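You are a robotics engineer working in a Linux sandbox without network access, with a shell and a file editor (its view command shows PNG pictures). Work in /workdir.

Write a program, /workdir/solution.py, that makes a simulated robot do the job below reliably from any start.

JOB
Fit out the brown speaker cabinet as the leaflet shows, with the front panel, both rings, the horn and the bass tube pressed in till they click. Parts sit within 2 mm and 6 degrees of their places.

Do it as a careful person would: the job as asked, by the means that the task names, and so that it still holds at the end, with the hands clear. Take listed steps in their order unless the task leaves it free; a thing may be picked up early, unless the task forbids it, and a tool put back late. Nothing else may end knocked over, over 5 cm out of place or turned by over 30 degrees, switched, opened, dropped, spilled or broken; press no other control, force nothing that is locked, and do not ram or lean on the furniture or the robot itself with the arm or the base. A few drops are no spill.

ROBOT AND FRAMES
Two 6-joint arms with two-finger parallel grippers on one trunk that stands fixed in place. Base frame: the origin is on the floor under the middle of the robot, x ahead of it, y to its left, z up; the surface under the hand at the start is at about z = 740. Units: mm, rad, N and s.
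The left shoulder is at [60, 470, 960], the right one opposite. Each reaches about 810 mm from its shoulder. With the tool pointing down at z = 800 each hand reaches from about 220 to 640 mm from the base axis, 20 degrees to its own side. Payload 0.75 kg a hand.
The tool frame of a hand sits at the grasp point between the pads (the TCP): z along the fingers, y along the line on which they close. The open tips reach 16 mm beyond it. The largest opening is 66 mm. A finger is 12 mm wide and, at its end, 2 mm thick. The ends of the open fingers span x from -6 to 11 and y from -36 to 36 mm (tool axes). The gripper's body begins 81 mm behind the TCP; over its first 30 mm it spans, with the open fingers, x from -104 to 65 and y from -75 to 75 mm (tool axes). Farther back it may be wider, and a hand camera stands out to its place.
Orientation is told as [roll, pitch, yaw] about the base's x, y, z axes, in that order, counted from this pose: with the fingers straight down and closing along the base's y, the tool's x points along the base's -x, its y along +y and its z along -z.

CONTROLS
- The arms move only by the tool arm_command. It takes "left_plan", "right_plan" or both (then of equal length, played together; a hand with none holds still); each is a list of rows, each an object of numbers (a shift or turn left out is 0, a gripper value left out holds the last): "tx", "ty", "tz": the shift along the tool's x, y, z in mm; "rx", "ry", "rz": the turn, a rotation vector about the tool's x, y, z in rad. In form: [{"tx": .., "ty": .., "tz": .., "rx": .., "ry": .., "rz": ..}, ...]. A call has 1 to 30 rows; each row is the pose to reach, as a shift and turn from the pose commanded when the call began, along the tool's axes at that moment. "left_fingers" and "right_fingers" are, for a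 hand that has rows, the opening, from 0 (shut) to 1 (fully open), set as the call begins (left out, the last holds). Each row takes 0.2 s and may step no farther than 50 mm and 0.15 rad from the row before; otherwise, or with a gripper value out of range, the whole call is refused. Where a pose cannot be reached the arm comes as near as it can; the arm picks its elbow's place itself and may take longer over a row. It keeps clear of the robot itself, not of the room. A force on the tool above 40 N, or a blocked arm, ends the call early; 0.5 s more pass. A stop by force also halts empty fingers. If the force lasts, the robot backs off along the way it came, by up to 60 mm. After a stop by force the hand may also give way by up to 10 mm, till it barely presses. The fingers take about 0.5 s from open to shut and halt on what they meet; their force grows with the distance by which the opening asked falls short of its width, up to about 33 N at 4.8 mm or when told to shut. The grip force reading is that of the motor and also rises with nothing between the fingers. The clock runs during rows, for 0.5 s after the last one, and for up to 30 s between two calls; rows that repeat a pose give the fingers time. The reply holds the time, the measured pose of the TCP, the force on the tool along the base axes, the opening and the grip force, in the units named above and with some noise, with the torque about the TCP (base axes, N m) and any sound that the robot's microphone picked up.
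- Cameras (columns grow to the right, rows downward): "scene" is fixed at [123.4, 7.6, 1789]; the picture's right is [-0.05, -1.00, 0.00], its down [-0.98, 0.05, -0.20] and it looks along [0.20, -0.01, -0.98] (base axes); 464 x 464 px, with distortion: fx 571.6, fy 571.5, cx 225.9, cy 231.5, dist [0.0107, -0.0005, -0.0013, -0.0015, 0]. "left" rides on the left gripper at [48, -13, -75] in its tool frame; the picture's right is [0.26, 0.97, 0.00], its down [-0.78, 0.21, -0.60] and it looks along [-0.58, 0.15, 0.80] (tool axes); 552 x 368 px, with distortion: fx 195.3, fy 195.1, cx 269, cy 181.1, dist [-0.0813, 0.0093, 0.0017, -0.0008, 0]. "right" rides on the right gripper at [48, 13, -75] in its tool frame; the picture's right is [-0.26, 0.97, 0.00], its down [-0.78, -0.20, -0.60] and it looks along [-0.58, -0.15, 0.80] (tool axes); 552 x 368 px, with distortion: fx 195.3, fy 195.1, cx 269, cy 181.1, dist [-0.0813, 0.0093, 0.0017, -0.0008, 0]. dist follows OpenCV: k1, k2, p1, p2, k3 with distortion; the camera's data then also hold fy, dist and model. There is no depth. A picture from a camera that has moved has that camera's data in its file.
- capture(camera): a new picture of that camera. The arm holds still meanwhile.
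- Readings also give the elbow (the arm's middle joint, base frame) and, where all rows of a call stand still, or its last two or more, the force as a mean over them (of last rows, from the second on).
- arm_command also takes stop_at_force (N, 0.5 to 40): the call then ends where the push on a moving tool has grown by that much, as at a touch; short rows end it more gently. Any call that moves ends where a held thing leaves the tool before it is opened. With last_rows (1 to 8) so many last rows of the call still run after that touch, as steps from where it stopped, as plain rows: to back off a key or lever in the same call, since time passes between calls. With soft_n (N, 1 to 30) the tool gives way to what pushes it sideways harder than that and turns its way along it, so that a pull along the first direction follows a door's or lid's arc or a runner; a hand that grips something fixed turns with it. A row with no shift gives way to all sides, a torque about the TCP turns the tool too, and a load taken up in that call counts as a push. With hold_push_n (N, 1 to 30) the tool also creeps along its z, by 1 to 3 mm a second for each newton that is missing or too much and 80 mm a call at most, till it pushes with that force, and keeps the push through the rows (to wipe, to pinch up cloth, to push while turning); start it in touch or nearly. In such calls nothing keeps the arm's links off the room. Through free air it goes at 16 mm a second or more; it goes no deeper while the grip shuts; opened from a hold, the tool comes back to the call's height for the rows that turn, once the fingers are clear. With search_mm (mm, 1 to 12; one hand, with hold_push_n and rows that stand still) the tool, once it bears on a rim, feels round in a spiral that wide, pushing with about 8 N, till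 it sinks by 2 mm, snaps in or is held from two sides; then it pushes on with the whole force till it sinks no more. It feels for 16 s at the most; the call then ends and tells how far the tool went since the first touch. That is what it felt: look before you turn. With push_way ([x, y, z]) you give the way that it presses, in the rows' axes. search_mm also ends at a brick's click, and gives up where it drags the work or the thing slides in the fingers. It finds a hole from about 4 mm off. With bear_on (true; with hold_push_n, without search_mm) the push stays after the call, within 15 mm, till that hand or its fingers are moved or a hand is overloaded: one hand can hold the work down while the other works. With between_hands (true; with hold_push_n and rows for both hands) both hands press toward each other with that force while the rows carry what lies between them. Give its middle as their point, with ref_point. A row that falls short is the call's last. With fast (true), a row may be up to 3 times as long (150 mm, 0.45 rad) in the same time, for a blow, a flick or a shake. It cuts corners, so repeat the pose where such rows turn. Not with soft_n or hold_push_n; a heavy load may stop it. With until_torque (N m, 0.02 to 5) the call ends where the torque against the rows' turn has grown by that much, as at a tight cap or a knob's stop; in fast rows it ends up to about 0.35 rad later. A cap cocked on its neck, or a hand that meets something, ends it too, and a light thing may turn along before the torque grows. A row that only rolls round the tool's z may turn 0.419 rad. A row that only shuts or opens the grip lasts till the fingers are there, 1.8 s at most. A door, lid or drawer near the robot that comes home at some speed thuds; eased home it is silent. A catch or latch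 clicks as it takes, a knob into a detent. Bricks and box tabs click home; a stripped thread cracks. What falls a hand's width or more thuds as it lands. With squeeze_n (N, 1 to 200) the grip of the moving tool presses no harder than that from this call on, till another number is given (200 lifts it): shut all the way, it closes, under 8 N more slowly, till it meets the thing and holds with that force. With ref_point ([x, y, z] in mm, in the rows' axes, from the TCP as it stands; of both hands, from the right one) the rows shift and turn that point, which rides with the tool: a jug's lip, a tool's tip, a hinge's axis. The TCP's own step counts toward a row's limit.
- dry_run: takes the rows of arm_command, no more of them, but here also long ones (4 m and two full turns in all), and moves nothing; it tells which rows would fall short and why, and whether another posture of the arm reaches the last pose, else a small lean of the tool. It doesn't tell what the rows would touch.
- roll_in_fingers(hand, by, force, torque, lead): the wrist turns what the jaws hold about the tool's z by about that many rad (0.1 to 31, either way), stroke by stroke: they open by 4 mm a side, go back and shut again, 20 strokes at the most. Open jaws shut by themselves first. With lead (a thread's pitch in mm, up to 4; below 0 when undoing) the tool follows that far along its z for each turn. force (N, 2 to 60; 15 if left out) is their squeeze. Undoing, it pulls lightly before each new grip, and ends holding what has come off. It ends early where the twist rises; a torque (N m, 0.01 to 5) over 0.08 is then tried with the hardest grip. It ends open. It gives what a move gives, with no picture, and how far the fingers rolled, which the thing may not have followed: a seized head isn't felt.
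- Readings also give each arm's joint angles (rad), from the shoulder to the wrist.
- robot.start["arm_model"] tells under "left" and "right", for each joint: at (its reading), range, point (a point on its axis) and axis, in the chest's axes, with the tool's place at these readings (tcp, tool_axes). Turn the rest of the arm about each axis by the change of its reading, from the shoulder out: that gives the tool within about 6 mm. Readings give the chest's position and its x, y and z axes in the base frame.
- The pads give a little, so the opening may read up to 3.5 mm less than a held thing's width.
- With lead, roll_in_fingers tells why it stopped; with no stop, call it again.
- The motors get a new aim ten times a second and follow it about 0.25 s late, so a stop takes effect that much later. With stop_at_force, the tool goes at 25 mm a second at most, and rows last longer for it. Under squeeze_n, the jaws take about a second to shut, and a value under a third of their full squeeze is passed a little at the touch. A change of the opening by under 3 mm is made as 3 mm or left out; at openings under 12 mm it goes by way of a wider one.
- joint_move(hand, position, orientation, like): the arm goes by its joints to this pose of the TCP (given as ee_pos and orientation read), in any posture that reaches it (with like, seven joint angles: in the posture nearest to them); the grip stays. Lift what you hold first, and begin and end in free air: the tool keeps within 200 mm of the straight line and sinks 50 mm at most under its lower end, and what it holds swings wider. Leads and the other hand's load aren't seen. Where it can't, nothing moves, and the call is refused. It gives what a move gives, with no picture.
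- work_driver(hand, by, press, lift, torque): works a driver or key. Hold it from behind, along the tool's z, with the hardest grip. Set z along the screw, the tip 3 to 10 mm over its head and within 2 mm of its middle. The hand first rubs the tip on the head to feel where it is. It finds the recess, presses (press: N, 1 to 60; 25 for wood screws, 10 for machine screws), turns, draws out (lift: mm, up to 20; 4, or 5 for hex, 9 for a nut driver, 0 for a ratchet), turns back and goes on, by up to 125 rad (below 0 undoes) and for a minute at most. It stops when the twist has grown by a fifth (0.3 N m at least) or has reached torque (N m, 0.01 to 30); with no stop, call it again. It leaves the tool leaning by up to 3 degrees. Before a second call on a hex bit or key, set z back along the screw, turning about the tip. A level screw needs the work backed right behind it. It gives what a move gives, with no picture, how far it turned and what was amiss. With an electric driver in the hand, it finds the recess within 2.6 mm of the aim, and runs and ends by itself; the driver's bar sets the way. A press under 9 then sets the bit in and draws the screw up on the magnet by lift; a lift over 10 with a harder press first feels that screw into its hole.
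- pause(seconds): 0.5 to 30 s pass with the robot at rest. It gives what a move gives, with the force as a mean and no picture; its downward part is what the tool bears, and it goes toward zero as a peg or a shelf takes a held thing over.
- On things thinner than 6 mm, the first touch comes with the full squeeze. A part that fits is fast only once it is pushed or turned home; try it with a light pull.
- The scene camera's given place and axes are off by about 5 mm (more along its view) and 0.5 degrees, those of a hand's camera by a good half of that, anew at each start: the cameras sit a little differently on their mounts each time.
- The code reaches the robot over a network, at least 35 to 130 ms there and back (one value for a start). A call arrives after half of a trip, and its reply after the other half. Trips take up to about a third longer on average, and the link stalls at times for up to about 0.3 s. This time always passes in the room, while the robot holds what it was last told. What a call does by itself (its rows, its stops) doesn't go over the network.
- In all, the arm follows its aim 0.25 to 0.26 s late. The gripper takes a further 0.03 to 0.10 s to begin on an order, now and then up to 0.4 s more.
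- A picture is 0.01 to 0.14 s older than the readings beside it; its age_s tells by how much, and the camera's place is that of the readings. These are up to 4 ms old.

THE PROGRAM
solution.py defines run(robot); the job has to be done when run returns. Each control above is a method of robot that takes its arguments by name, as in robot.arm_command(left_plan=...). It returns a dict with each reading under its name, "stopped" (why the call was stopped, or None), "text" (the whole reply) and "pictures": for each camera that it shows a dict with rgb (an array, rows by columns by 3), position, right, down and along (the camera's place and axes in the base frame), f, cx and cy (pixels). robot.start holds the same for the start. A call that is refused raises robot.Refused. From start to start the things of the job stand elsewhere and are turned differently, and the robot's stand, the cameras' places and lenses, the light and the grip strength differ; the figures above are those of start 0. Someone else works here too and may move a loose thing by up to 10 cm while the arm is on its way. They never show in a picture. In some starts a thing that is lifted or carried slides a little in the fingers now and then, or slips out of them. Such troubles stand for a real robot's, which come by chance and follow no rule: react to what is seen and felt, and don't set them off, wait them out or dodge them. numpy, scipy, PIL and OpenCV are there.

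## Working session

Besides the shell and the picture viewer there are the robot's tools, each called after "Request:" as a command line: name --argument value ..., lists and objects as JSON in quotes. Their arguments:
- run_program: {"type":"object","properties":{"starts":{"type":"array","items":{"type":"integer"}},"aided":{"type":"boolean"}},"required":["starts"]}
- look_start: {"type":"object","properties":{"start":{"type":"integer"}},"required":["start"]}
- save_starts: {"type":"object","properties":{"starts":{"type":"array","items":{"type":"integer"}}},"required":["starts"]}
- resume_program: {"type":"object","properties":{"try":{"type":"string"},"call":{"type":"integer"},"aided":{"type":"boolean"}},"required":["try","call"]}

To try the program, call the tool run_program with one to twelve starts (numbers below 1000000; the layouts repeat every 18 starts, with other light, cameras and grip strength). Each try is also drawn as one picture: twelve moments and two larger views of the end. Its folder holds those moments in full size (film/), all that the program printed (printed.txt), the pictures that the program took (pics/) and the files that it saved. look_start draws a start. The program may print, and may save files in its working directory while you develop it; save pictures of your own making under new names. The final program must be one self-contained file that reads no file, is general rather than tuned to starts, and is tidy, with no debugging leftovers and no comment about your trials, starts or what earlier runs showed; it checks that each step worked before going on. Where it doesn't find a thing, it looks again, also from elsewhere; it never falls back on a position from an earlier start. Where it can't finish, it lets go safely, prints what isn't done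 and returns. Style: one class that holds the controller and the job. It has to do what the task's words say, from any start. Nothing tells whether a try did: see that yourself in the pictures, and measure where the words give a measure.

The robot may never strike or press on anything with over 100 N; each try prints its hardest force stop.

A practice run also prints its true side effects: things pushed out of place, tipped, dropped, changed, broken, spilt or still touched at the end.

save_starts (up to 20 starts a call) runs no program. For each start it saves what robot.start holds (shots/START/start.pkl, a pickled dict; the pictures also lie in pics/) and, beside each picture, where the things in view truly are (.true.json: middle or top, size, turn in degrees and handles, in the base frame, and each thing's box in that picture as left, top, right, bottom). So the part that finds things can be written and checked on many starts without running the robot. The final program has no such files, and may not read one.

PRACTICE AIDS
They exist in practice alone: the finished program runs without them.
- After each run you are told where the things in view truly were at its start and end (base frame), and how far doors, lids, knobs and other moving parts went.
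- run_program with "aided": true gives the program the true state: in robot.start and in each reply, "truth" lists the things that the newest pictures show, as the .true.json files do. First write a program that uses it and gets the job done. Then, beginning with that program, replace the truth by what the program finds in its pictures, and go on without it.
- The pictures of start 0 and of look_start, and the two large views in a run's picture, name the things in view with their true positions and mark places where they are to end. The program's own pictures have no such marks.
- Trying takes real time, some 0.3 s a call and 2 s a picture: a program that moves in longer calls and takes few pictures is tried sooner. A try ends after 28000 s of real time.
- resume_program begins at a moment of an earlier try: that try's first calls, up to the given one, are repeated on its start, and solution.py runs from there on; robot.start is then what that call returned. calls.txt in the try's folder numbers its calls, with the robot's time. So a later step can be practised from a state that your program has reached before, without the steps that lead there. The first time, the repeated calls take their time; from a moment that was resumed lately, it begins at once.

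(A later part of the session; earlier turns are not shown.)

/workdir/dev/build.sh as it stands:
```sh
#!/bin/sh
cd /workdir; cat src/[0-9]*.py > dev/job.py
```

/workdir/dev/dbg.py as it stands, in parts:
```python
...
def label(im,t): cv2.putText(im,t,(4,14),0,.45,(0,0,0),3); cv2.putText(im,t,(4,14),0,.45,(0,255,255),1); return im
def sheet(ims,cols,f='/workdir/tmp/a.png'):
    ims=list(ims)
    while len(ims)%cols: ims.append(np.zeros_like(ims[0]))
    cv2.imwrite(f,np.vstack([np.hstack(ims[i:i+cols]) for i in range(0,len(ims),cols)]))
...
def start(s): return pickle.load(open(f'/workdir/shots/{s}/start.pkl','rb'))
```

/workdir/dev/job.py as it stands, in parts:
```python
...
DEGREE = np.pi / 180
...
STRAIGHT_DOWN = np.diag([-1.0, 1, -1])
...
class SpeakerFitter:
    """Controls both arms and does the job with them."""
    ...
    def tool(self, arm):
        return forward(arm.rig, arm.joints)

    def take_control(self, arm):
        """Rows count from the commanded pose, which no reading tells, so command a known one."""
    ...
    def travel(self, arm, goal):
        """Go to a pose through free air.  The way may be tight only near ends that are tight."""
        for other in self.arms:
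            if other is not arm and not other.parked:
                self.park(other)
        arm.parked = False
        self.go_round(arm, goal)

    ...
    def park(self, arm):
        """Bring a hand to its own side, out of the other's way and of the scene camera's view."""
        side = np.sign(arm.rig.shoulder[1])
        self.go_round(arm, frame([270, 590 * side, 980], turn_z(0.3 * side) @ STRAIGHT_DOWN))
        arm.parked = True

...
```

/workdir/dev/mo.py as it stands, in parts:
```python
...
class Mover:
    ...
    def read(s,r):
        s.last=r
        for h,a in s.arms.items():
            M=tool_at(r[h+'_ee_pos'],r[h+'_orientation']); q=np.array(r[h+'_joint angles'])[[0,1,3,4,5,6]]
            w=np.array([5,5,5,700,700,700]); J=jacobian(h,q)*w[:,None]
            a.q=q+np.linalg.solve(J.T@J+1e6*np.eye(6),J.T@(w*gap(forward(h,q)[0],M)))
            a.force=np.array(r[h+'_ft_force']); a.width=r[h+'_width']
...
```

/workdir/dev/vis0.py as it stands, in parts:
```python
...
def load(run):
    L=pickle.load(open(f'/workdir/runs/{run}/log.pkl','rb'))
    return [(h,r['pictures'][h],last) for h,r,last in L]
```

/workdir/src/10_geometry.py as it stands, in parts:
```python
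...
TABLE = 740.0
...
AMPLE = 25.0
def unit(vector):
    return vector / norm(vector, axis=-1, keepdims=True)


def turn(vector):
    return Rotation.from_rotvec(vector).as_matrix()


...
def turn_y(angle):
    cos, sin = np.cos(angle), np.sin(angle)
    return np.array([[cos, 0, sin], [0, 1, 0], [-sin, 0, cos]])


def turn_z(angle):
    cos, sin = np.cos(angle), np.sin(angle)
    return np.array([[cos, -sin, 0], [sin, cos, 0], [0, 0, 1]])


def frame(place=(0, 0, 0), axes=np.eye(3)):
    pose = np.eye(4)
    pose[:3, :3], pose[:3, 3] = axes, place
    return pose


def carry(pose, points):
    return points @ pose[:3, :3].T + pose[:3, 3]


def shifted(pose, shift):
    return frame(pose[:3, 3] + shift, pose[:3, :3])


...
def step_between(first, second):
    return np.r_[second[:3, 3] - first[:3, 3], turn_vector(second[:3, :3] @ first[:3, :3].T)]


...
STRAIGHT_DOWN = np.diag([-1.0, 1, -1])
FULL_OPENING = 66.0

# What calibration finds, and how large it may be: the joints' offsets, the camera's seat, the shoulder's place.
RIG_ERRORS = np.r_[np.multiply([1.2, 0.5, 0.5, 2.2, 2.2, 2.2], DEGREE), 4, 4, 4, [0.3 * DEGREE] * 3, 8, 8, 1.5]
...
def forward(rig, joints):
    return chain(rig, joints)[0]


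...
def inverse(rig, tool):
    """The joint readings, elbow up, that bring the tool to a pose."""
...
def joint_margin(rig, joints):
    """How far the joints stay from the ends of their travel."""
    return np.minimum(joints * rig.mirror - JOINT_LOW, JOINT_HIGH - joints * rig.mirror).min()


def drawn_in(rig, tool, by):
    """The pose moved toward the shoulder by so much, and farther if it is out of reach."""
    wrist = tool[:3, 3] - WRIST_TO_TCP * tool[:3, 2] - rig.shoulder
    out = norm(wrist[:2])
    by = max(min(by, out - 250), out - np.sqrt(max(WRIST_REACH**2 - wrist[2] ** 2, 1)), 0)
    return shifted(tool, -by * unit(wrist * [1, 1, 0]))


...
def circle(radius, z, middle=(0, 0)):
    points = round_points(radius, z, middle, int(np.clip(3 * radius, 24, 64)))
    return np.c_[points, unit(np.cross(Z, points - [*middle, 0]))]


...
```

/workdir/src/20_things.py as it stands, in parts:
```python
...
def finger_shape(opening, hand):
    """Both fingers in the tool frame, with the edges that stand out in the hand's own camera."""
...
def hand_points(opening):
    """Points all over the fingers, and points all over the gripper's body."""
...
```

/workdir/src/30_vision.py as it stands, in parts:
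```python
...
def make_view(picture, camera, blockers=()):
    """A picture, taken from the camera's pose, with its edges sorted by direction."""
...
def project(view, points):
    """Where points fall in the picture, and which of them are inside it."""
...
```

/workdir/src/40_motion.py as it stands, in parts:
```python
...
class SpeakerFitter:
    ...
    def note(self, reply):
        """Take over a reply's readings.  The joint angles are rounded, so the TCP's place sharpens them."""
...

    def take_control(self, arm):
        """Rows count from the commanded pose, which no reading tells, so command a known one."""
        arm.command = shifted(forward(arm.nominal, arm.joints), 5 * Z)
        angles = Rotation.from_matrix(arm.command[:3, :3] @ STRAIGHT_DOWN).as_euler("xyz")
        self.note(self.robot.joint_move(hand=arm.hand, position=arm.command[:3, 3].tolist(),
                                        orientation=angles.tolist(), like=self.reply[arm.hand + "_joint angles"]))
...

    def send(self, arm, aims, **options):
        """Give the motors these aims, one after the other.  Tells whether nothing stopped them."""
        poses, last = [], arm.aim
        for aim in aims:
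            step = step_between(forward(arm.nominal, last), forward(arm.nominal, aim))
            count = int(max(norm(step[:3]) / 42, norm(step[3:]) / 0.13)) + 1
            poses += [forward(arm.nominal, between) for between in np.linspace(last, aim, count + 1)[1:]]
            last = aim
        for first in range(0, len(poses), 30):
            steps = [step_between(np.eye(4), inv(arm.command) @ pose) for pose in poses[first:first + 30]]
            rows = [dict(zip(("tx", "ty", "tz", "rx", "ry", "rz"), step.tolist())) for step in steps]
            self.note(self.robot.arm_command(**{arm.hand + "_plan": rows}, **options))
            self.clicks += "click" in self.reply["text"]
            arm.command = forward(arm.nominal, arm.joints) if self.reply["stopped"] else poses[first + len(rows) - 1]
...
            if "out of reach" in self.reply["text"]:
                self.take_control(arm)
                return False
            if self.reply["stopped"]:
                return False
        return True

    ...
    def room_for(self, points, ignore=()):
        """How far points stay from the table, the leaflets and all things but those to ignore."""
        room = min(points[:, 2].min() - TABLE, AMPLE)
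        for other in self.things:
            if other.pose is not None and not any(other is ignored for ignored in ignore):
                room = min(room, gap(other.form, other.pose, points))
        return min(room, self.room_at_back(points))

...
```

```bash
cd /workdir; tail -8 runs/014_start3/calls.txt; cat > tmp/k3.py <<'E'
import sys; sys.path.insert(0,'/workdir/dev')
from dbg import *
L=pickle.load(open('runs/014_start3/log.pkl','rb'))
for s in L['shots']: print(s['tag'],s['hand'],s['joints'],forward(L['rig']['right'],s['joints'])[:3,3])
E
python3 tmp/k3.py; python3 -c "
import pickle;S=pickle.load(open('shots/3/start.pkl','rb'))
for j in S['arm_model']['right']['joints']: print(j['range'])"
```

```text
41 121.0 s arm_command
42 127.6 s arm_command
43 129.8 s arm_command
44 129.9 s capture
45 136.8 s arm_command
46 137.5 s arm_command
47 138.3 s joint_move
48 140.2 s arm_command
 scene [-0.52 -0.35  2.2  -0.    1.29 -0.22] [ 268.88 -590.51  979.57]
cal right [ 0.68  0.47  1.81  1.29  0.46 -1.75] [418.25 -64.83 862.48]
cal right [ 0.69  0.79  1.    0.46  1.22 -0.89] [455.16 -40.51 879.56]
cal right [ 1.1   0.79  1.01 -0.46  1.21 -0.32] [400.84   4.72 882.2 ]
cal right [ 0.62  0.3   2.02  1.37  0.49 -0.09] [ 396.07 -115.12  885.74]
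cal right [ 1.16  0.31  1.94 -1.24  0.5  -0.08] [344.02 -50.09 901.18]
cal right [ 1.14  0.28  2.04 -1.36  0.46  2.45] [344.29 -71.77 893.28]
woofer right [ 0.07  0.54  2.09  1.25  1.04 -2.82] [ 396.16 -278.65  808.24]
woofer right [ 0.17  0.7   1.68  0.84  1.32 -2.42] [ 412.18 -263.57  804.89]
woofer right [ 0.67  0.37  1.96  0.02  0.79 -2.36] [ 362.1  -230.28  811.49]
woofer right [ 0.35  0.51  1.81  0.6   1.02 -2.14] [ 400.36 -246.37  812.15]
woofer right [ 0.25  0.35  2.18  1.12  0.64 -2.  ] [ 398.83 -269.79  812.18]
woofer right [ 0.56  0.43  1.86  0.03  0.84 -0.08] [ 406.08 -252.84  810.63]
woofer right [ 0.89  0.28  2.29 -1.14  0.6   1.97] [ 365.2  -259.79  815.43]
woofer right [ 1.06  0.63  1.84 -0.79  1.27  2.42] [ 350.48 -235.71  804.97]
tweeter right [ 0.49  0.38  2.13  0.67  0.85 -2.3 ] [ 300.46 -237.19  795.41]Traceback (most recent call last):
  File "<string>", line 3, in <module>
    for j in S['arm_model']['right']['joints']: print(j['range'])
             ~~~~~~~~~~~~~~~~~~~~~~~^^^^^^^^^^
KeyError: 'joints'
```

View /workdir/runs/014_start3/film.png

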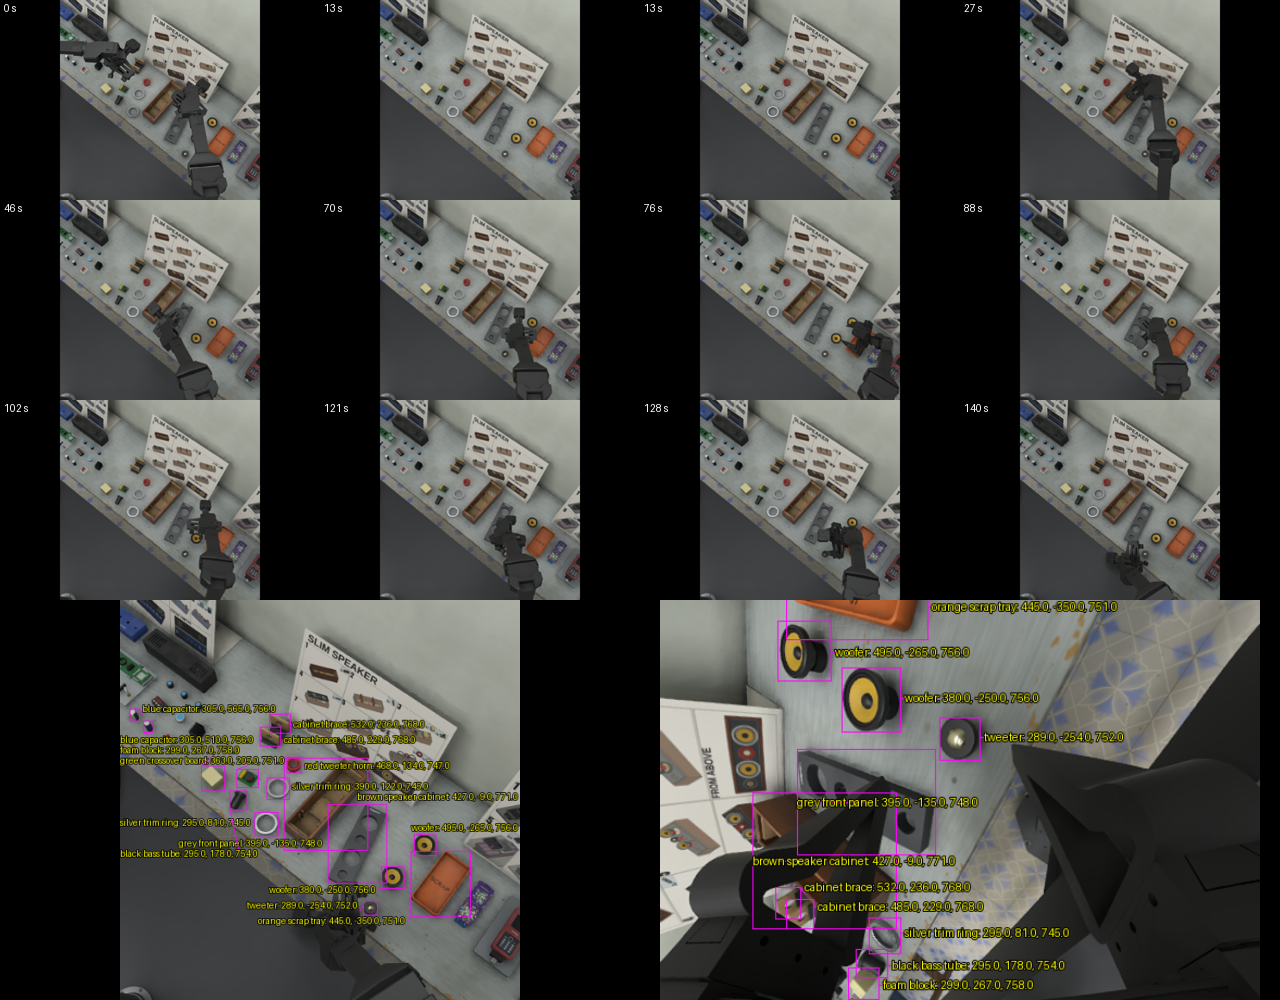

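```bash
cd /workdir; cat >> dev/dbg.py <<'E'
class Spy:
    """logs every call"""
    def __init__(s,robot): s._r=robot; s.start=robot.start; s.Refused=robot.Refused; s.calls=[]
    def __getattr__(s,name):
        def f(**kw):
            try: r=getattr(s._r,name)(**kw)
            except s.Refused as e: print('REFUSED',name,e); s.calls.append((name,kw,dict(text=str(e)))); raise
            s.calls.append((name,kw,{k:v for k,v in r.items() if k!='pictures'}))
            if name in('arm_command','joint_move'):
                x=[l for l in r['text'].split('\n') if not l.startswith(('left_','right_','clock','chest','left joints','right joints'))]
                if x or r['stopped']: print(f"[{len(s.calls)}]",r['stopped'] or '',' | '.join(x)[:300])
            return r
        return f
E
cat > solution.py <<'E'
import sys,os,pickle; sys.path.insert(0,'/workdir/dev')
from dbg import *
def run(robot):
    robot=Spy(robot); d=SpeakerFitter(robot)
    for arm in d.arms: d.take_control(arm)
    for arm in d.arms: d.park(arm)
    arm=d.arms[0]; d.travel(arm,frame([380,-250,900],STRAIGHT_DOWN)); rng=np.random.default_rng(0); out=[]
    while len(out)<260:
        p=np.array([rng.uniform(250,400),rng.uniform(-480,100),rng.uniform(755,900)]); o=np.arctan2(*(p-arm.rig.shoulder)[1::-1])
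        M=frame(p,turn_z(o)@turn(rng.uniform(-.7,.7)*X)@turn_y(-rng.uniform(-.5,.9))@turn_z(rng.uniform(-2.8,2.8))@STRAIGHT_DOWN); q=inverse(arm.nominal,M)
        if joint_margin(arm.nominal,q)<0 or carry(M,hand_points(66)[1])[:,2].min()<760: continue
        rows=[dict(zip(('tx','ty','tz','rx','ry','rz'),step_between(np.eye(4),inv(arm.command)@forward(arm.nominal,j)).tolist())) for j in np.linspace(arm.aim,q,7)[1:]]
        out.append((q,M,robot.dry_run(right_plan=rows)['text']))
    pickle.dump(out,open('log.pkl','wb'))
E
```

```text
(no output)
```

Request:
run_program --starts '[3]'

```text
start 3: the program ran to its end; ended at 36 s after 265 calls; force stops 0; side effects: none; picture: runs/015_start3/film.png
truly, at the start (base frame, mm): brown speaker cabinet middle [427.0, -9.0, 771.0], turned -91.0 degrees; green crossover board middle [363.0, 205.0, 751.0], turned -172.0 degrees; foam block middle [299.0, 267.0, 758.0], turned -96.0 degrees; cabinet brace middle [485.0, 229.0, 768.0], turned -82.0 degrees; cabinet brace middle [532.0, 236.0, 768.0], turned -82.0 degrees; woofer middle [380.0, -250.0, 756.0], turned 68.0 degrees; woofer middle [495.0, -265.0, 756.0], turned 95.0 degrees; tweeter middle [289.0, -254.0, 752.0], turned -166.0 degrees; grey front panel middle [395.0, -135.0, 748.0], turned -78.0 degrees; silver trim ring middle [295.0, 81.0, 745.0], turned -98.0 degrees; silver trim ring middle [390.0, 122.0, 745.0], turned -101.0 degrees; red tweeter horn middle [468.0, 134.0, 747.0], turned -111.0 degrees; black bass tube middle [295.0, 178.0, 754.0], turned 102.0 degrees; orange scrap tray middle [445.0, -350.0, 751.0], turned -90.0 degrees; speaker leaflet middle [631.0, 30.0, 887.0], turned -90.0 degrees; brace stand middle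 [508.0, 232.0, 748.0], turned -82.0 degrees
truly, at the end (base frame, mm): brown speaker cabinet middle [427.0, -9.0, 771.0], turned -91.0 degrees; green crossover board middle [363.0, 205.0, 751.0], turned -172.0 degrees; foam block middle [299.0, 267.0, 758.0], turned -96.0 degrees; cabinet brace middle [485.0, 229.0, 768.0], turned -82.0 degrees; cabinet brace middle [532.0, 236.0, 768.0], turned -82.0 degrees; woofer middle [380.0, -250.0, 756.0], turned 68.0 degrees; woofer middle [495.0, -265.0, 756.0], turned 95.0 degrees; tweeter middle [289.0, -254.0, 752.0], turned -166.0 degrees; grey front panel middle [395.0, -135.0, 748.0], turned -78.0 degrees; silver trim ring middle [295.0, 81.0, 745.0], turned -98.0 degrees; silver trim ring middle [390.0, 122.0, 745.0], turned -101.0 degrees; red tweeter horn middle [468.0, 134.0, 747.0], turned -111.0 degrees; black bass tube middle [295.0, 178.0, 754.0], turned 102.0 degrees; orange scrap tray middle [445.0, -350.0, 751.0], turned -90.0 degrees; blue capacitor middle [305.0, 565.0, 756.0], turned -55.0 degrees; blue capacitor middle [305.0, 510.0, 756.0], turned -140.0 degrees
```

```bash
cd /workdir; cat > tmp/k4.py <<'E'
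import sys; sys.path.insert(0,'/workdir/dev')
from dbg import *
import collections,re
O=pickle.load(open('runs/015_start3/log.pkl','rb'))
C=collections.Counter(re.sub(r'[-\d.]+','#',t)[:260] for q,M,t in O)
for t,n in C.most_common(8): print(n,t)
good=C.most_common(1)[0][0]
rows=[]
for q,M,t in O:
    B=carry(M,np.vstack(hand_points(66))); b=B[B[:,0].argmin()]; ok=re.sub(r'[-\d.]+','#',t)[:260]==good
    rows.append((b[0],ok,q,b,M[:3,3],re.findall(r'would meet [a-z \']+|limit[a-z ]+',t)[:1]))
rows.sort(key=lambda r:r[0])
for r in rows:
    if not r[1] or r[0]<165: print(r[1],r[2],r[3].round(),r[4].round(),r[5])
E
python3 tmp/k4.py | head -90
```

```text
225 every row is in reach
11 right hand would fall short: row # (row #: joint # at its end (# is at the shoulder); short by # mm and # rad; another posture of the arm reaches the last pose)
7 right hand would fall short: row #, # (row #: joint # at its end (# is at the shoulder); short by # mm and # rad; another posture of the arm reaches the last pose)
6 right hand would fall short: row # (row #: the arm would meet the robot's body; short by # mm and # rad; no clear posture reaches the last pose from here; it does with the tool turned by [#, #, #] rad about the base axes)
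6 right hand would fall short: row #, #, # (row #: joint # at its end (# is at the shoulder); short by # mm and # rad; another posture of the arm reaches the last pose)
2 right hand would fall short: row # (row #: joint # at its end (# is at the shoulder); short by # mm and # rad; no clear posture reaches the last pose from here; it does with the tool turned by [#, #, #] rad about the base axes)
1 right hand would fall short: row #, #, # (row #: joint # at its end (# is at the shoulder); short by # mm and # rad; no clear posture reaches the last pose from here)
1 right hand would fall short: row # (row #: the arm is stretched; short by # mm and # rad; another posture of the arm reaches the last pose)
False [ 1.42  0.43  1.99 -1.25  0.76 -2.49] [ 52. -68. 984.] [256. -55. 844.] []
True [ 1.43  0.63  1.64 -1.21  0.7   1.93] [ 55.  -7. 970.] [258.  47. 839.] []
True [ 1.38  0.18  2.16 -1.21  0.73  2.56] [  60. -182. 1020.] [257. -99. 895.] []
False [ 1.36  0.46  2.13 -2.09  0.63 -2.25] [  65. -145.  927.] [262. -26. 838.] []
True [ 1.23  0.01  2.67 -1.68  0.84  2.62] [  66. -249.  980.] [ 290. -266.  878.] []
True [ 0.98 -0.3   2.8  -1.42  0.56  0.16] [  72. -331. 1015.] [ 277. -332.  877.] []
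True [ 1.4   0.62  1.52 -1.08  0.58  2.14] [  75.   20. 1026.] [255.  92. 874.] []
False [ 1.18  0.39  2.57 -1.26  0.73 -2.86] [  78. -243.  913.] [ 257. -325.  765.] []
False [ 1.08  0.28  2.66 -2.08  0.9  -2.54] [  88. -302.  909.] [ 320. -270.  831.] []
False [ 0.83 -0.13  2.84 -1.94  0.51 -2.94] [  88. -371.  981.] [ 296. -346.  849.] []
False [ 1.17  0.15  2.45 -2.27  0.36 -2.13] [  90. -243.  987.] [ 263. -128.  852.] []
False [ 1.37  0.81  1.31 -0.8   0.87 -1.82] [ 91.  45. 966.] [280.  66. 808.] []
False [ 1.3   0.39  1.95 -1.36  0.37 -2.61] [  91.  -91. 1020.] [263.   3. 869.] []
True [ 1.23  0.3   2.28 -2.18  0.51  1.07] [  91. -184.  967.] [284. -77. 856.] []
False [ 1.33  0.64  1.76 -1.14  0.71 -0.69] [101. -87. 935.] [294. -22. 795.] ["would meet the robot's body"]
False [ 1.29  0.57  1.89 -1.03  0.62  0.07] [102. -71. 949.] [283. -60. 781.] ["would meet the robot's body"]
True [ 0.31 -0.5   2.85 -1.18  0.43 -1.33] [ 105. -446. 1039.] [ 301. -472.  890.] []
False [ 1.14  0.45  2.42 -1.61  0.61  0.94] [ 108. -195.  916.] [ 295. -235.  759.] ["would meet the robot's body"]
False [ 1.15  0.19  2.31 -2.2   0.41 -1.64] [ 113. -185. 1018.] [301. -93. 886.] []
True [ 1.21  0.52  2.21 -2.15  0.74  1.83] [ 113. -134.  930.] [324. -90. 809.] []
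True [ 0.99 -0.04  2.56 -0.97  0.26  2.5 ] [ 114. -300. 1026.] [ 268. -232.  845.] []
True [ 1.24  0.22  2.02 -0.68  1.24  1.62] [ 116. -157. 1080.] [ 277. -208.  899.] []
False [ 1.27  0.64  1.79 -0.64  0.82  1.34] [117. -41. 946.] [267. -92. 756.] ["would meet the robot's body"]
True [ 0.85  0.37  2.69 -2.02  0.95  0.28] [ 118. -337.  896.] [ 348. -363.  809.] []
True [ 0.5  -0.2   2.83 -1.07  0.54  2.48] [ 119. -379. 1012.] [ 267. -461.  832.] []
True [-0.3  -0.37  2.85  1.37  0.77 -1.38] [ 123. -489. 1054.] [ 289. -399.  896.] []
True [ 1.31  0.86  0.9  -0.56  1.16 -0.85] [ 131.   71. 1058.] [309.  95. 889.] []
True [-0.45 -0.1   2.8   1.14  0.52 -0.42] [ 132. -533. 1013.] [ 271. -472.  818.] []
False [ 1.27  0.94  1.2  -0.49  1.3  -1.64] [133. -15. 855.] [293. -35. 758.] ["would meet the robot's body"]
True [ 0.5  -0.45  2.71 -0.42  0.68  0.5 ] [ 134. -365. 1084.] [ 262. -419.  879.] []
True [ 1.27  0.79  1.44 -0.82  0.93  2.38] [135. -10. 943.] [326.  -7. 786.] []
True [ 1.31  0.79  1.25 -0.65  1.18  1.62] [ 137.   -1. 1009.] [305.   8. 828.] []
False [ 1.17  0.6   1.75 -0.47  0.41 -1.88] [137. -57. 879.] [293. -13. 782.] []
False [ 0.88  0.25  2.54 -2.26  0.62 -2.37] [ 139. -287.  936.] [ 358. -249.  827.] []
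True [ 0.21 -0.5   2.69 -0.3   0.54  1.53] [ 141. -418. 1088.] [ 298. -449.  899.] []
True [ 1.26  0.9   0.89 -0.36  1.13 -1.5 ] [145.  76. 945.] [307.  92. 850.] []
True [0.53 0.1  2.55 1.69 0.7  1.97] [ 147. -308.  957.] [ 267. -201.  859.] []
False [ 1.05  0.17  2.26 -1.47  0.66 -2.56] [ 149. -170. 1012.] [ 364. -183.  890.] []
False [ 1.2   0.64  1.7  -1.11  0.75 -1.67] [152. -47. 947.] [358. -45. 811.] []
True [ 1.05  0.08  2.27 -0.59  1.05 -0.13] [ 152. -239. 1079.] [ 277. -286.  871.] []
False [1.06 0.54 2.08 2.53 0.43 2.72] [154. -68. 941.] [268.  -6. 805.] []
True [ 1.16  0.36  1.79 -0.73  1.07 -0.77] [ 155.  -85. 1056.] [ 337. -131.  895.] []
False [ 1.07  0.29  2.14 -0.68  0.94 -2.72] [ 155. -182. 1022.] [ 304. -238.  834.] []
True [ 0.44 -0.06  2.74 -2.43  0.4   1.03] [ 155. -364.  988.] [ 362. -385.  855.] []
True [-0.07 -0.42  2.65  0.32  0.78  1.47] [ 156. -485.  988.] [ 261. -439.  881.] []
False [ 1.26  0.84  1.05 -0.63  1.23 -2.16] [ 157.   71. 1020.] [337.  34. 855.] []
False [ 1.14  0.46  2.   -1.13  0.53 -2.45] [ 157. -166.  969.] [332. -99. 808.] []
False [ 1.06  0.46  2.08 -0.21  0.54  2.55] [ 158. -149.  876.] [ 259. -156.  758.] ["would meet the robot's body"]
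True [-0.28  0.27  2.75  2.25  0.44 -2.85] [ 158. -499.  952.] [ 317. -475.  764.] []
True [ 0.83  0.03  2.48  2.2   0.39 -2.52] [ 161. -230.  948.] [ 276. -140.  894.] []
True [ 1.04  0.25  2.16 -0.6   0.42 -0.4 ] [ 162. -167. 1033.] [ 304. -145.  832.] []
True [ 1.2   0.57  1.53 -0.07  0.41 -0.52] [162.  29. 965.] [277.  79. 871.] []
True [ 0.98  0.28  2.26 -1.02  0.88 -0.92] [ 162. -223.  991.] [ 346. -280.  836.] []
True [ 0.8   0.13  2.53 -1.41  0.64  0.53] [ 163. -335.  995.] [ 349. -344.  833.] []
True [ 0.37 -0.17  2.67  1.    0.45 -2.58] [ 163. -303. 1006.] [ 274. -310.  854.] []
True [ 1.1   0.61  1.62 -0.15  1.18 -1.3 ] [163. -36. 924.] [ 269. -123.  794.] []
True [ 0.97  0.25  2.28 -1.31  0.61  2.5 ] [ 163. -241.  986.] [ 363. -225.  840.] []
True [ 1.16  0.6   1.74 -0.92  0.48  0.95] [164. -88. 966.] [336. -19. 803.] []
True [ 0.85  0.3   2.49 -1.21  0.76  1.88] [ 164. -311.  976.] [ 322. -366.  794.] []
True [ 0.82  0.2   2.23 -0.47  1.14 -1.65] [ 165. -258.  959.] [ 287. -347.  846.] []
False [ 1.25  0.91  0.88 -0.5   1.09 -1.95] [167.  80. 931.] [340.  91. 857.] []
False [ 1.1   0.46  1.69 -0.42  0.62 -2.09] [172. -72. 946.] [334. -32. 858.] []
False [ 0.99  0.33  1.94 -0.32  0.62 -2.43] [ 182. -169.  948.] [ 332. -125.  844.] []
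False [ 1.17  0.78  1.19 -0.15  0.81 -2.67] [186. -19. 927.] [316.  74. 827.] []
False [ 0.86  0.41  2.29 -1.44  0.74 -2.62] [ 196. -276.  954.] [ 389. -292.  801.] []
False [ 1.01  0.71  1.26  0.03  0.95 -2.2 ] [227.   3. 979.] [352.   9. 839.] []
False [ 0.68  0.5   2.   -0.1   0.77 -2.66] [ 231. -247.  854.] [ 340. -259.  756.] []
False [ 0.86  0.56  1.41  0.1   1.4  -2.72] [ 243. -127.  988.] [ 333. -121.  873.] []
False [ 0.88  0.73  1.38 -0.15  1.5  -2.54] [ 252. -132.  918.] [ 349. -172.  815.] []
False [ 1.02  1.08  0.69  0.06  1.26 -2.44] [254.  32. 940.] [370.  56. 794.] []
False [ 0.7   0.4   1.67  0.21  1.25 -2.63] [ 255. -167.  994.] [ 341. -181.  876.] []
False [ 0.66  0.56  1.51  0.26  1.33 -2.64] [ 291. -152.  979.] [ 364. -169.  853.] []
```

```bash
cd /workdir; cat > tmp/k5.py <<'E'
import sys; sys.path.insert(0,'/workdir/dev')
from dbg import *
O=[o for o in pickle.load(open('runs/015_start3/log.pkl','rb')) if 'at its end' not in o[2]]
bad=np.array(['body' in t for q,M,t in O]); B=[carry(M,np.vstack(hand_points(66))) for q,M,t in O]
for Z0 in range(860,1000,15):
    x=np.array([b[b[:,2]<Z0][:,0].min(initial=999) for b in B]); print(Z0,'bad',np.sort(x[bad]).round(),'good',np.sort(x[~bad])[:8].round())
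print([ (o[0],o[2][:150]) for o in O if 'stretch' in o[2]])
S=start(3); print([ (j['range']) for j in S['arm_model']['right'][list(S['arm_model']['right'])[0]]] if 0 else S['arm_model']['right'].keys(), S['arm_model']['right']['range'])
E
python3 tmp/k5.py
```

```text
860 bad [110. 133. 139. 148. 153. 162.] good [137. 159. 160. 165. 167. 176. 179. 183.]
875 bad [110. 131. 133. 142. 152. 160.] good [128. 140. 144. 151. 157. 160. 163. 167.]
890 bad [110. 131. 133. 134. 146. 158.] good [119. 128. 129. 144. 150. 152. 152. 152.]
905 bad [110. 125. 131. 133. 140. 158.] good [117. 118. 128. 133. 138. 141. 142. 144.]
920 bad [108. 110. 125. 133. 135. 158.] good [110. 115. 118. 124. 125. 129. 133. 137.]
935 bad [108. 110. 117. 123. 133. 158.] good [ 92. 110. 113. 118. 122. 123. 128. 130.]
950 bad [101. 102. 108. 117. 133. 158.] good [ 83. 110. 111. 113. 115. 118. 122. 128.]
965 bad [101. 102. 108. 117. 133. 158.] good [ 64.  88. 100. 113. 115. 116. 117. 118.]
980 bad [101. 102. 108. 117. 133. 158.] good [ 55.  66.  91. 107. 107. 109. 113. 118.]
995 bad [101. 102. 108. 117. 133. 158.] good [ 55.  66.  88.  91.  91.  93. 113. 118.]
[(array([ 1.25,  0.91,  0.88, -0.5 ,  1.09, -1.95]), 'right hand would fall short: row 6 (row 6: the arm is stretched; short by 50.0 mm and 4.381 rad; another posture of the arm reaches the last pose)')]
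dict_keys(['at', 'range', 'point', 'axis', 'slides', 'tcp', 'tool_axes']) [[-3.05433, 3.05433], [-1.81514, 1.22173], [0.0, 0.0], [0.03491, 3.10669], [-3.05433, 3.05433], [-1.8326, 2.19911], [-3.05433, 3.05433]]
```

```bash
cd /workdir; python3 - <<'E'
p='/workdir/src/40_motion.py'; s=open(p).read()
a=s.index('    def take_control'); b=s.index('    def send')
s=s[:a]+'''    def take_control(self, arm):
        """Rows count from the commanded pose, which no reading tells, so command a known one."""
        arm.command = drawn_in(arm.nominal, shifted(forward(arm.nominal, arm.joints), 5 * Z), 0)
        angles = Rotation.from_matrix(arm.command[:3, :3] @ STRAIGHT_DOWN).as_euler("xyz")
        try:
            self.note(self.robot.joint_move(hand=arm.hand, position=arm.command[:3, 3].tolist(),
                                            orientation=angles.tolist(), like=self.reply[arm.hand + "_joint angles"]))
        except self.robot.Refused:
            arm.command = forward(arm.nominal, arm.joints + arm.sag)
        arm.aim = inverse(arm.nominal, arm.command)
        arm.sag[:3] = (arm.aim - arm.joints)[:3]

'''+s[b:]
s=s.replace("range(0, len(poses), 30)","range(0, len(poses), 22)").replace("first:first + 30","first:first + 22")
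s=s.replace('''stay from the table, the leaflets and all things but those to ignore."""
        room = min(points[:, 2].min() - TABLE, AMPLE)''','''stay from the table, the robot's stand, the leaflets and all things but those to ignore."""
        room = min(points[:, 2].min() - TABLE, (points - STAND_CORNER)[:, ::2].max(1).min(), AMPLE)''')
open(p,'w').write(s)
p='/workdir/src/10_geometry.py'; s=open(p).read()
s=s.replace("FULL_OPENING = 66.0\n","FULL_OPENING = 66.0\nSTAND_CORNER = np.array([165, 0, 950])\n")
open(p,'w').write(s)
E
sh dev/build.sh; cp runs/014_start3/solution.py solution.py; sed -i 's/d=Dev(robot)/d=Dev(Spy(robot))/; s/(0,-.8,.8,-1.5,1.5,2.4,-2.4)/(0,-.8,.8,-1.5,1.5)/; s/b\[:,2\].min()>790/b[:,2].min()>782/; s/(100,115,135)/(100,115,135,160)/' solution.py
```

```text
(no output)
```

Request:
run_program --starts '[3]'

```text
start 3: the program ran to its end; ended at 678 s after 273 calls; force stops 0; side effects: none; picture: runs/016_start3/film.png
truly, at the start (base frame, mm): brown speaker cabinet middle [427.0, -9.0, 771.0], turned -91.0 degrees; green crossover board middle [363.0, 205.0, 751.0], turned -172.0 degrees; foam block middle [299.0, 267.0, 758.0], turned -96.0 degrees; cabinet brace middle [485.0, 229.0, 768.0], turned -82.0 degrees; cabinet brace middle [532.0, 236.0, 768.0], turned -82.0 degrees; woofer middle [380.0, -250.0, 756.0], turned 68.0 degrees; woofer middle [495.0, -265.0, 756.0], turned 95.0 degrees; tweeter middle [289.0, -254.0, 752.0], turned -166.0 degrees; grey front panel middle [395.0, -135.0, 748.0], turned -78.0 degrees; silver trim ring middle [295.0, 81.0, 745.0], turned -98.0 degrees; silver trim ring middle [390.0, 122.0, 745.0], turned -101.0 degrees; red tweeter horn middle [468.0, 134.0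, 747.0], turned -111.0 degrees; black bass tube middle [295.0, 178.0, 754.0], turned 102.0 degrees; orange scrap tray middle [445.0, -350.0, 751.0], turned -90.0 degrees; speaker leaflet middle [631.0, 30.0, 887.0], turned -90.0 degrees; brace stand middle [508.0, 232.0, 748.0], turned -82.0 degrees
truly, at the end (base frame, mm): brown speaker cabinet middle [343.0, 0.0, 771.0], turned -91.0 degrees; green crossover board middle [363.0, 205.0, 751.0], turned -172.0 degrees; foam block middle [299.0, 267.0, 758.0], turned -96.0 degrees; cabinet brace middle [485.0, 229.0, 768.0], turned -82.0 degrees; cabinet brace middle [532.0, 236.0, 768.0], turned -82.0 degrees; woofer middle [380.0, -250.0, 756.0], turned 68.0 degrees; woofer middle [495.0, -265.0, 756.0], turned 95.0 degrees; tweeter middle [289.0, -254.0, 752.0], turned -166.0 degrees; grey front panel middle [395.0, -135.0, 748.0], turned -78.0 degrees; silver trim ring middle [295.0, 81.0, 745.0], turned -98.0 degrees; silver trim ring middle [390.0, 122.0, 745.0], turned -101.0 degrees; red tweeter horn middle [468.0, 134.0, 747.0], turned -111.0 degrees; black bass tube middle [295.0, 178.0, 754.0], turned 102.0 degrees; blue capacitor middle [305.0, 565.0, 756.0], turned -55.0 degrees; blue capacitor middle [305.0, 510.0, 756.0], turned -140.0 degrees; black keypad middle [418.0, -545.0, 783.0], turned -90.0 degrees
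the right camera's views of the cabinet don't agree
right offsets [ 0.51  0.19  0.07 -1.45  0.87  1.98] mount [ 5.05  4.13 -3.13  0.23 -0.05  0.02] [  64.77 -470.21  959.7 ]
woofer 43; tweeter 23; panel 34; panel 52; left offsets [ 1.22  0.19 -0.17 -4.51  0.15 -1.55] mount [ 0.05 -0.78  2.88 -0.06  0.1   0.03] [ 57.89 465.23 959.01]
board 43; block 37; brace 84; ring 17; horn 52; tube 28; stand 21;
```

```bash
cd /workdir; cat > dev/meas.py <<'E'
from dbg import *
def views(run='016_start3'):
    L=pickle.load(open(f'/workdir/runs/{run}/log.pkl','rb')); out=[]
    for s in L['shots']:
        if s['hand']=='scene': continue
        rig=L['rig'][s['hand']]; tool=forward(rig,s['joints']); v=make_view(s['pic'],tool@rig.mount,[(finger_shape(round(s['opening'],1),s['hand']),tool)]); v.tag=s['tag']; v.hand=s['hand']; v.rgb=s['pic']['rgb']; out.append(v)
    return out
def crop(v,pt,r,size=400,dots=()):
    """re-render as an upright pinhole view centred on pt"""
    eye=v.camera[:3,3]; w=unit(pt-eye); u=unit(np.cross(w,Z)); d=np.cross(w,u); g=np.linspace(-r,r,size)
    P=pt+g[None,:,None]*u+g[:,None,None]*d
    im=cv2.remap(v.image[:,:,::-1].copy(),project(v,P)[0].astype(np.float32),None,cv2.INTER_CUBIC)
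    im=(255*np.clip(im/225.,0,1)**.6).astype(np.uint8)
    for D,col in zip(dots,[(0,255,0),(255,0,255),(255,255,0)]*5):
        Q=D-eye; Q=Q*norm(pt-eye)/(Q@w)[:,None]; 
        for x,y in np.c_[Q@u,Q@d]: cv2.circle(im,(int((x+r)/(2*r)*(size-1)*16),int((y+r)/(2*r)*(size-1)*16)),10,col,-1,cv2.LINE_AA,4)
    return label(im,'%d deg %d'%(np.arcsin(-w[2])/DEGREE,norm(pt-eye)))
POS=dict(woofer=(380,-250,16,34),tweeter=(289,-254,12,24),board=(363,205,10,36),block=(299,267,18,40),brace=(485,229,28,48),ring=(295,81,5,36),horn=(468,134,7,27),tube=(295,178,14,32),stand=(508,232,14,55),panel=(395,-135,8,110))
E
cat > tmp/v1.py <<'E'
import sys; sys.path.insert(0,'/workdir/dev')
from meas import *
V=views(); ims=[]
for n in sys.argv[1:]:
    x,y,z,r=POS[n]; ims+=[crop(v,np.array([x,y,740.+z]),r,480) for v in V if v.tag==n][:8]
sheet(ims,4)
E
python3 tmp/v1.py woofer tweeter
```

```text
(no output)
```

View /workdir/tmp/a.png

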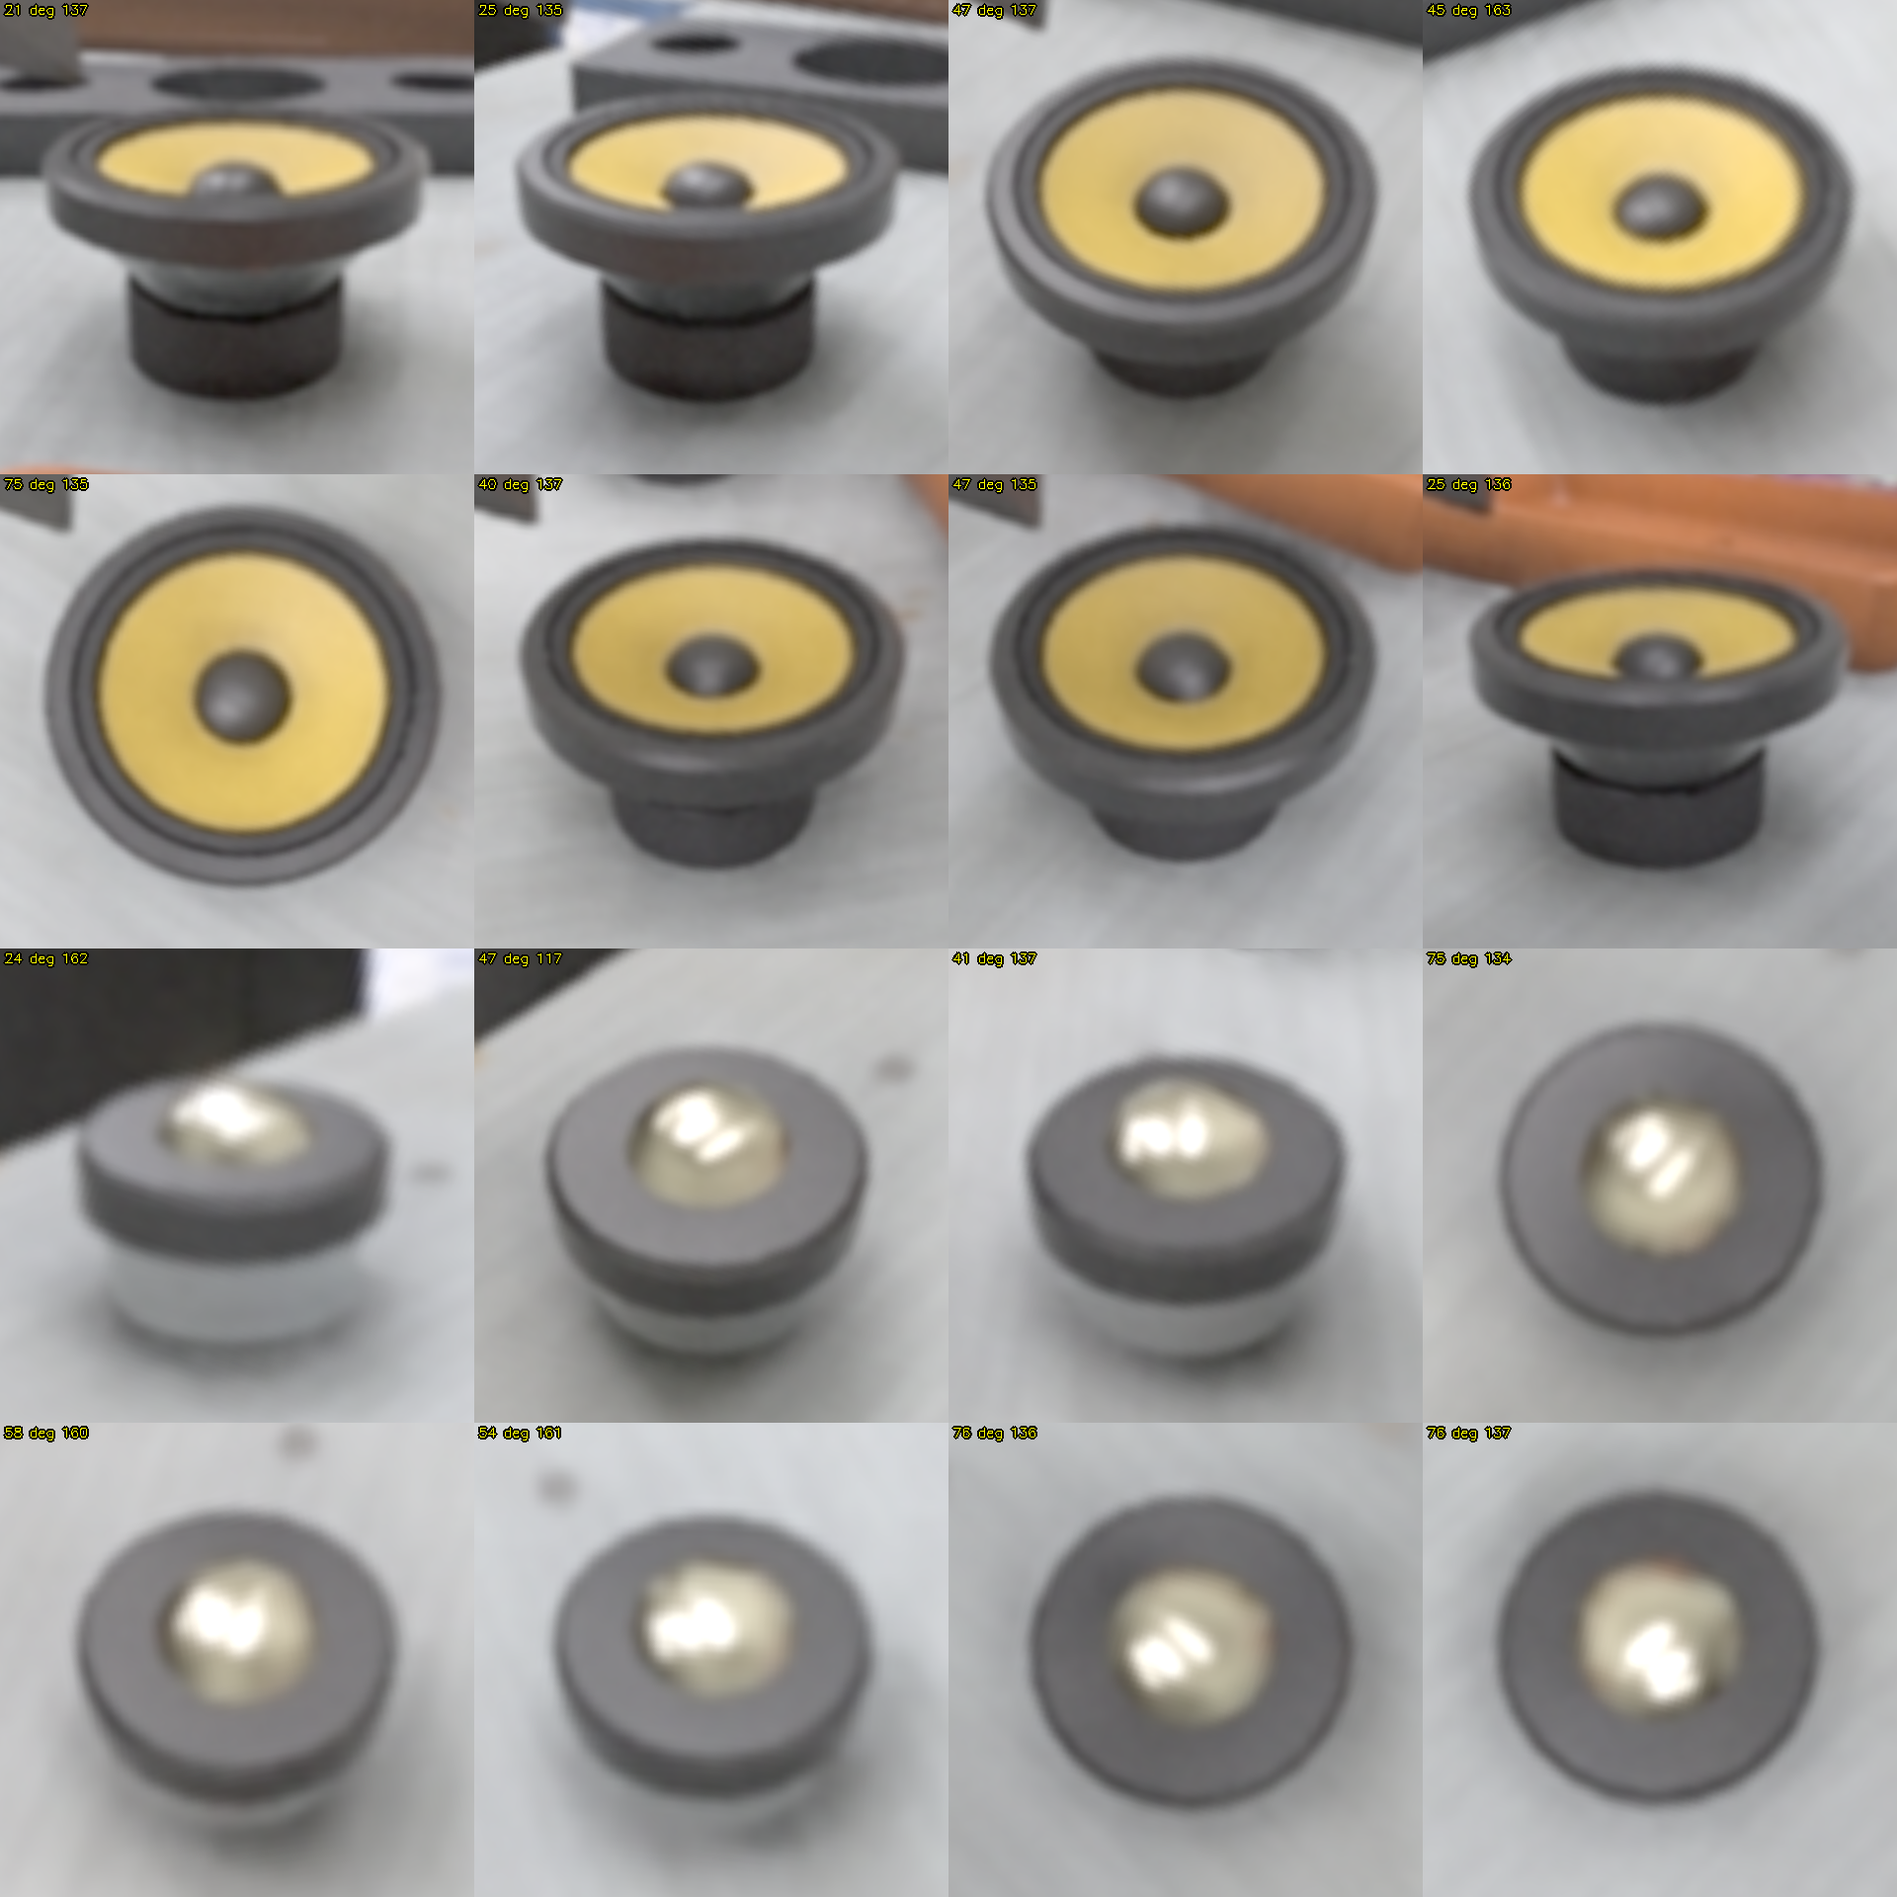

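```bash
cd /workdir; sed -i 's/r,480) for/r,400) for/' tmp/v1.py; python3 tmp/v1.py ring horn tube; cp tmp/a.png tmp/b.png;  python3 tmp/v1.py board brace stand
```

```text
(no output)
```

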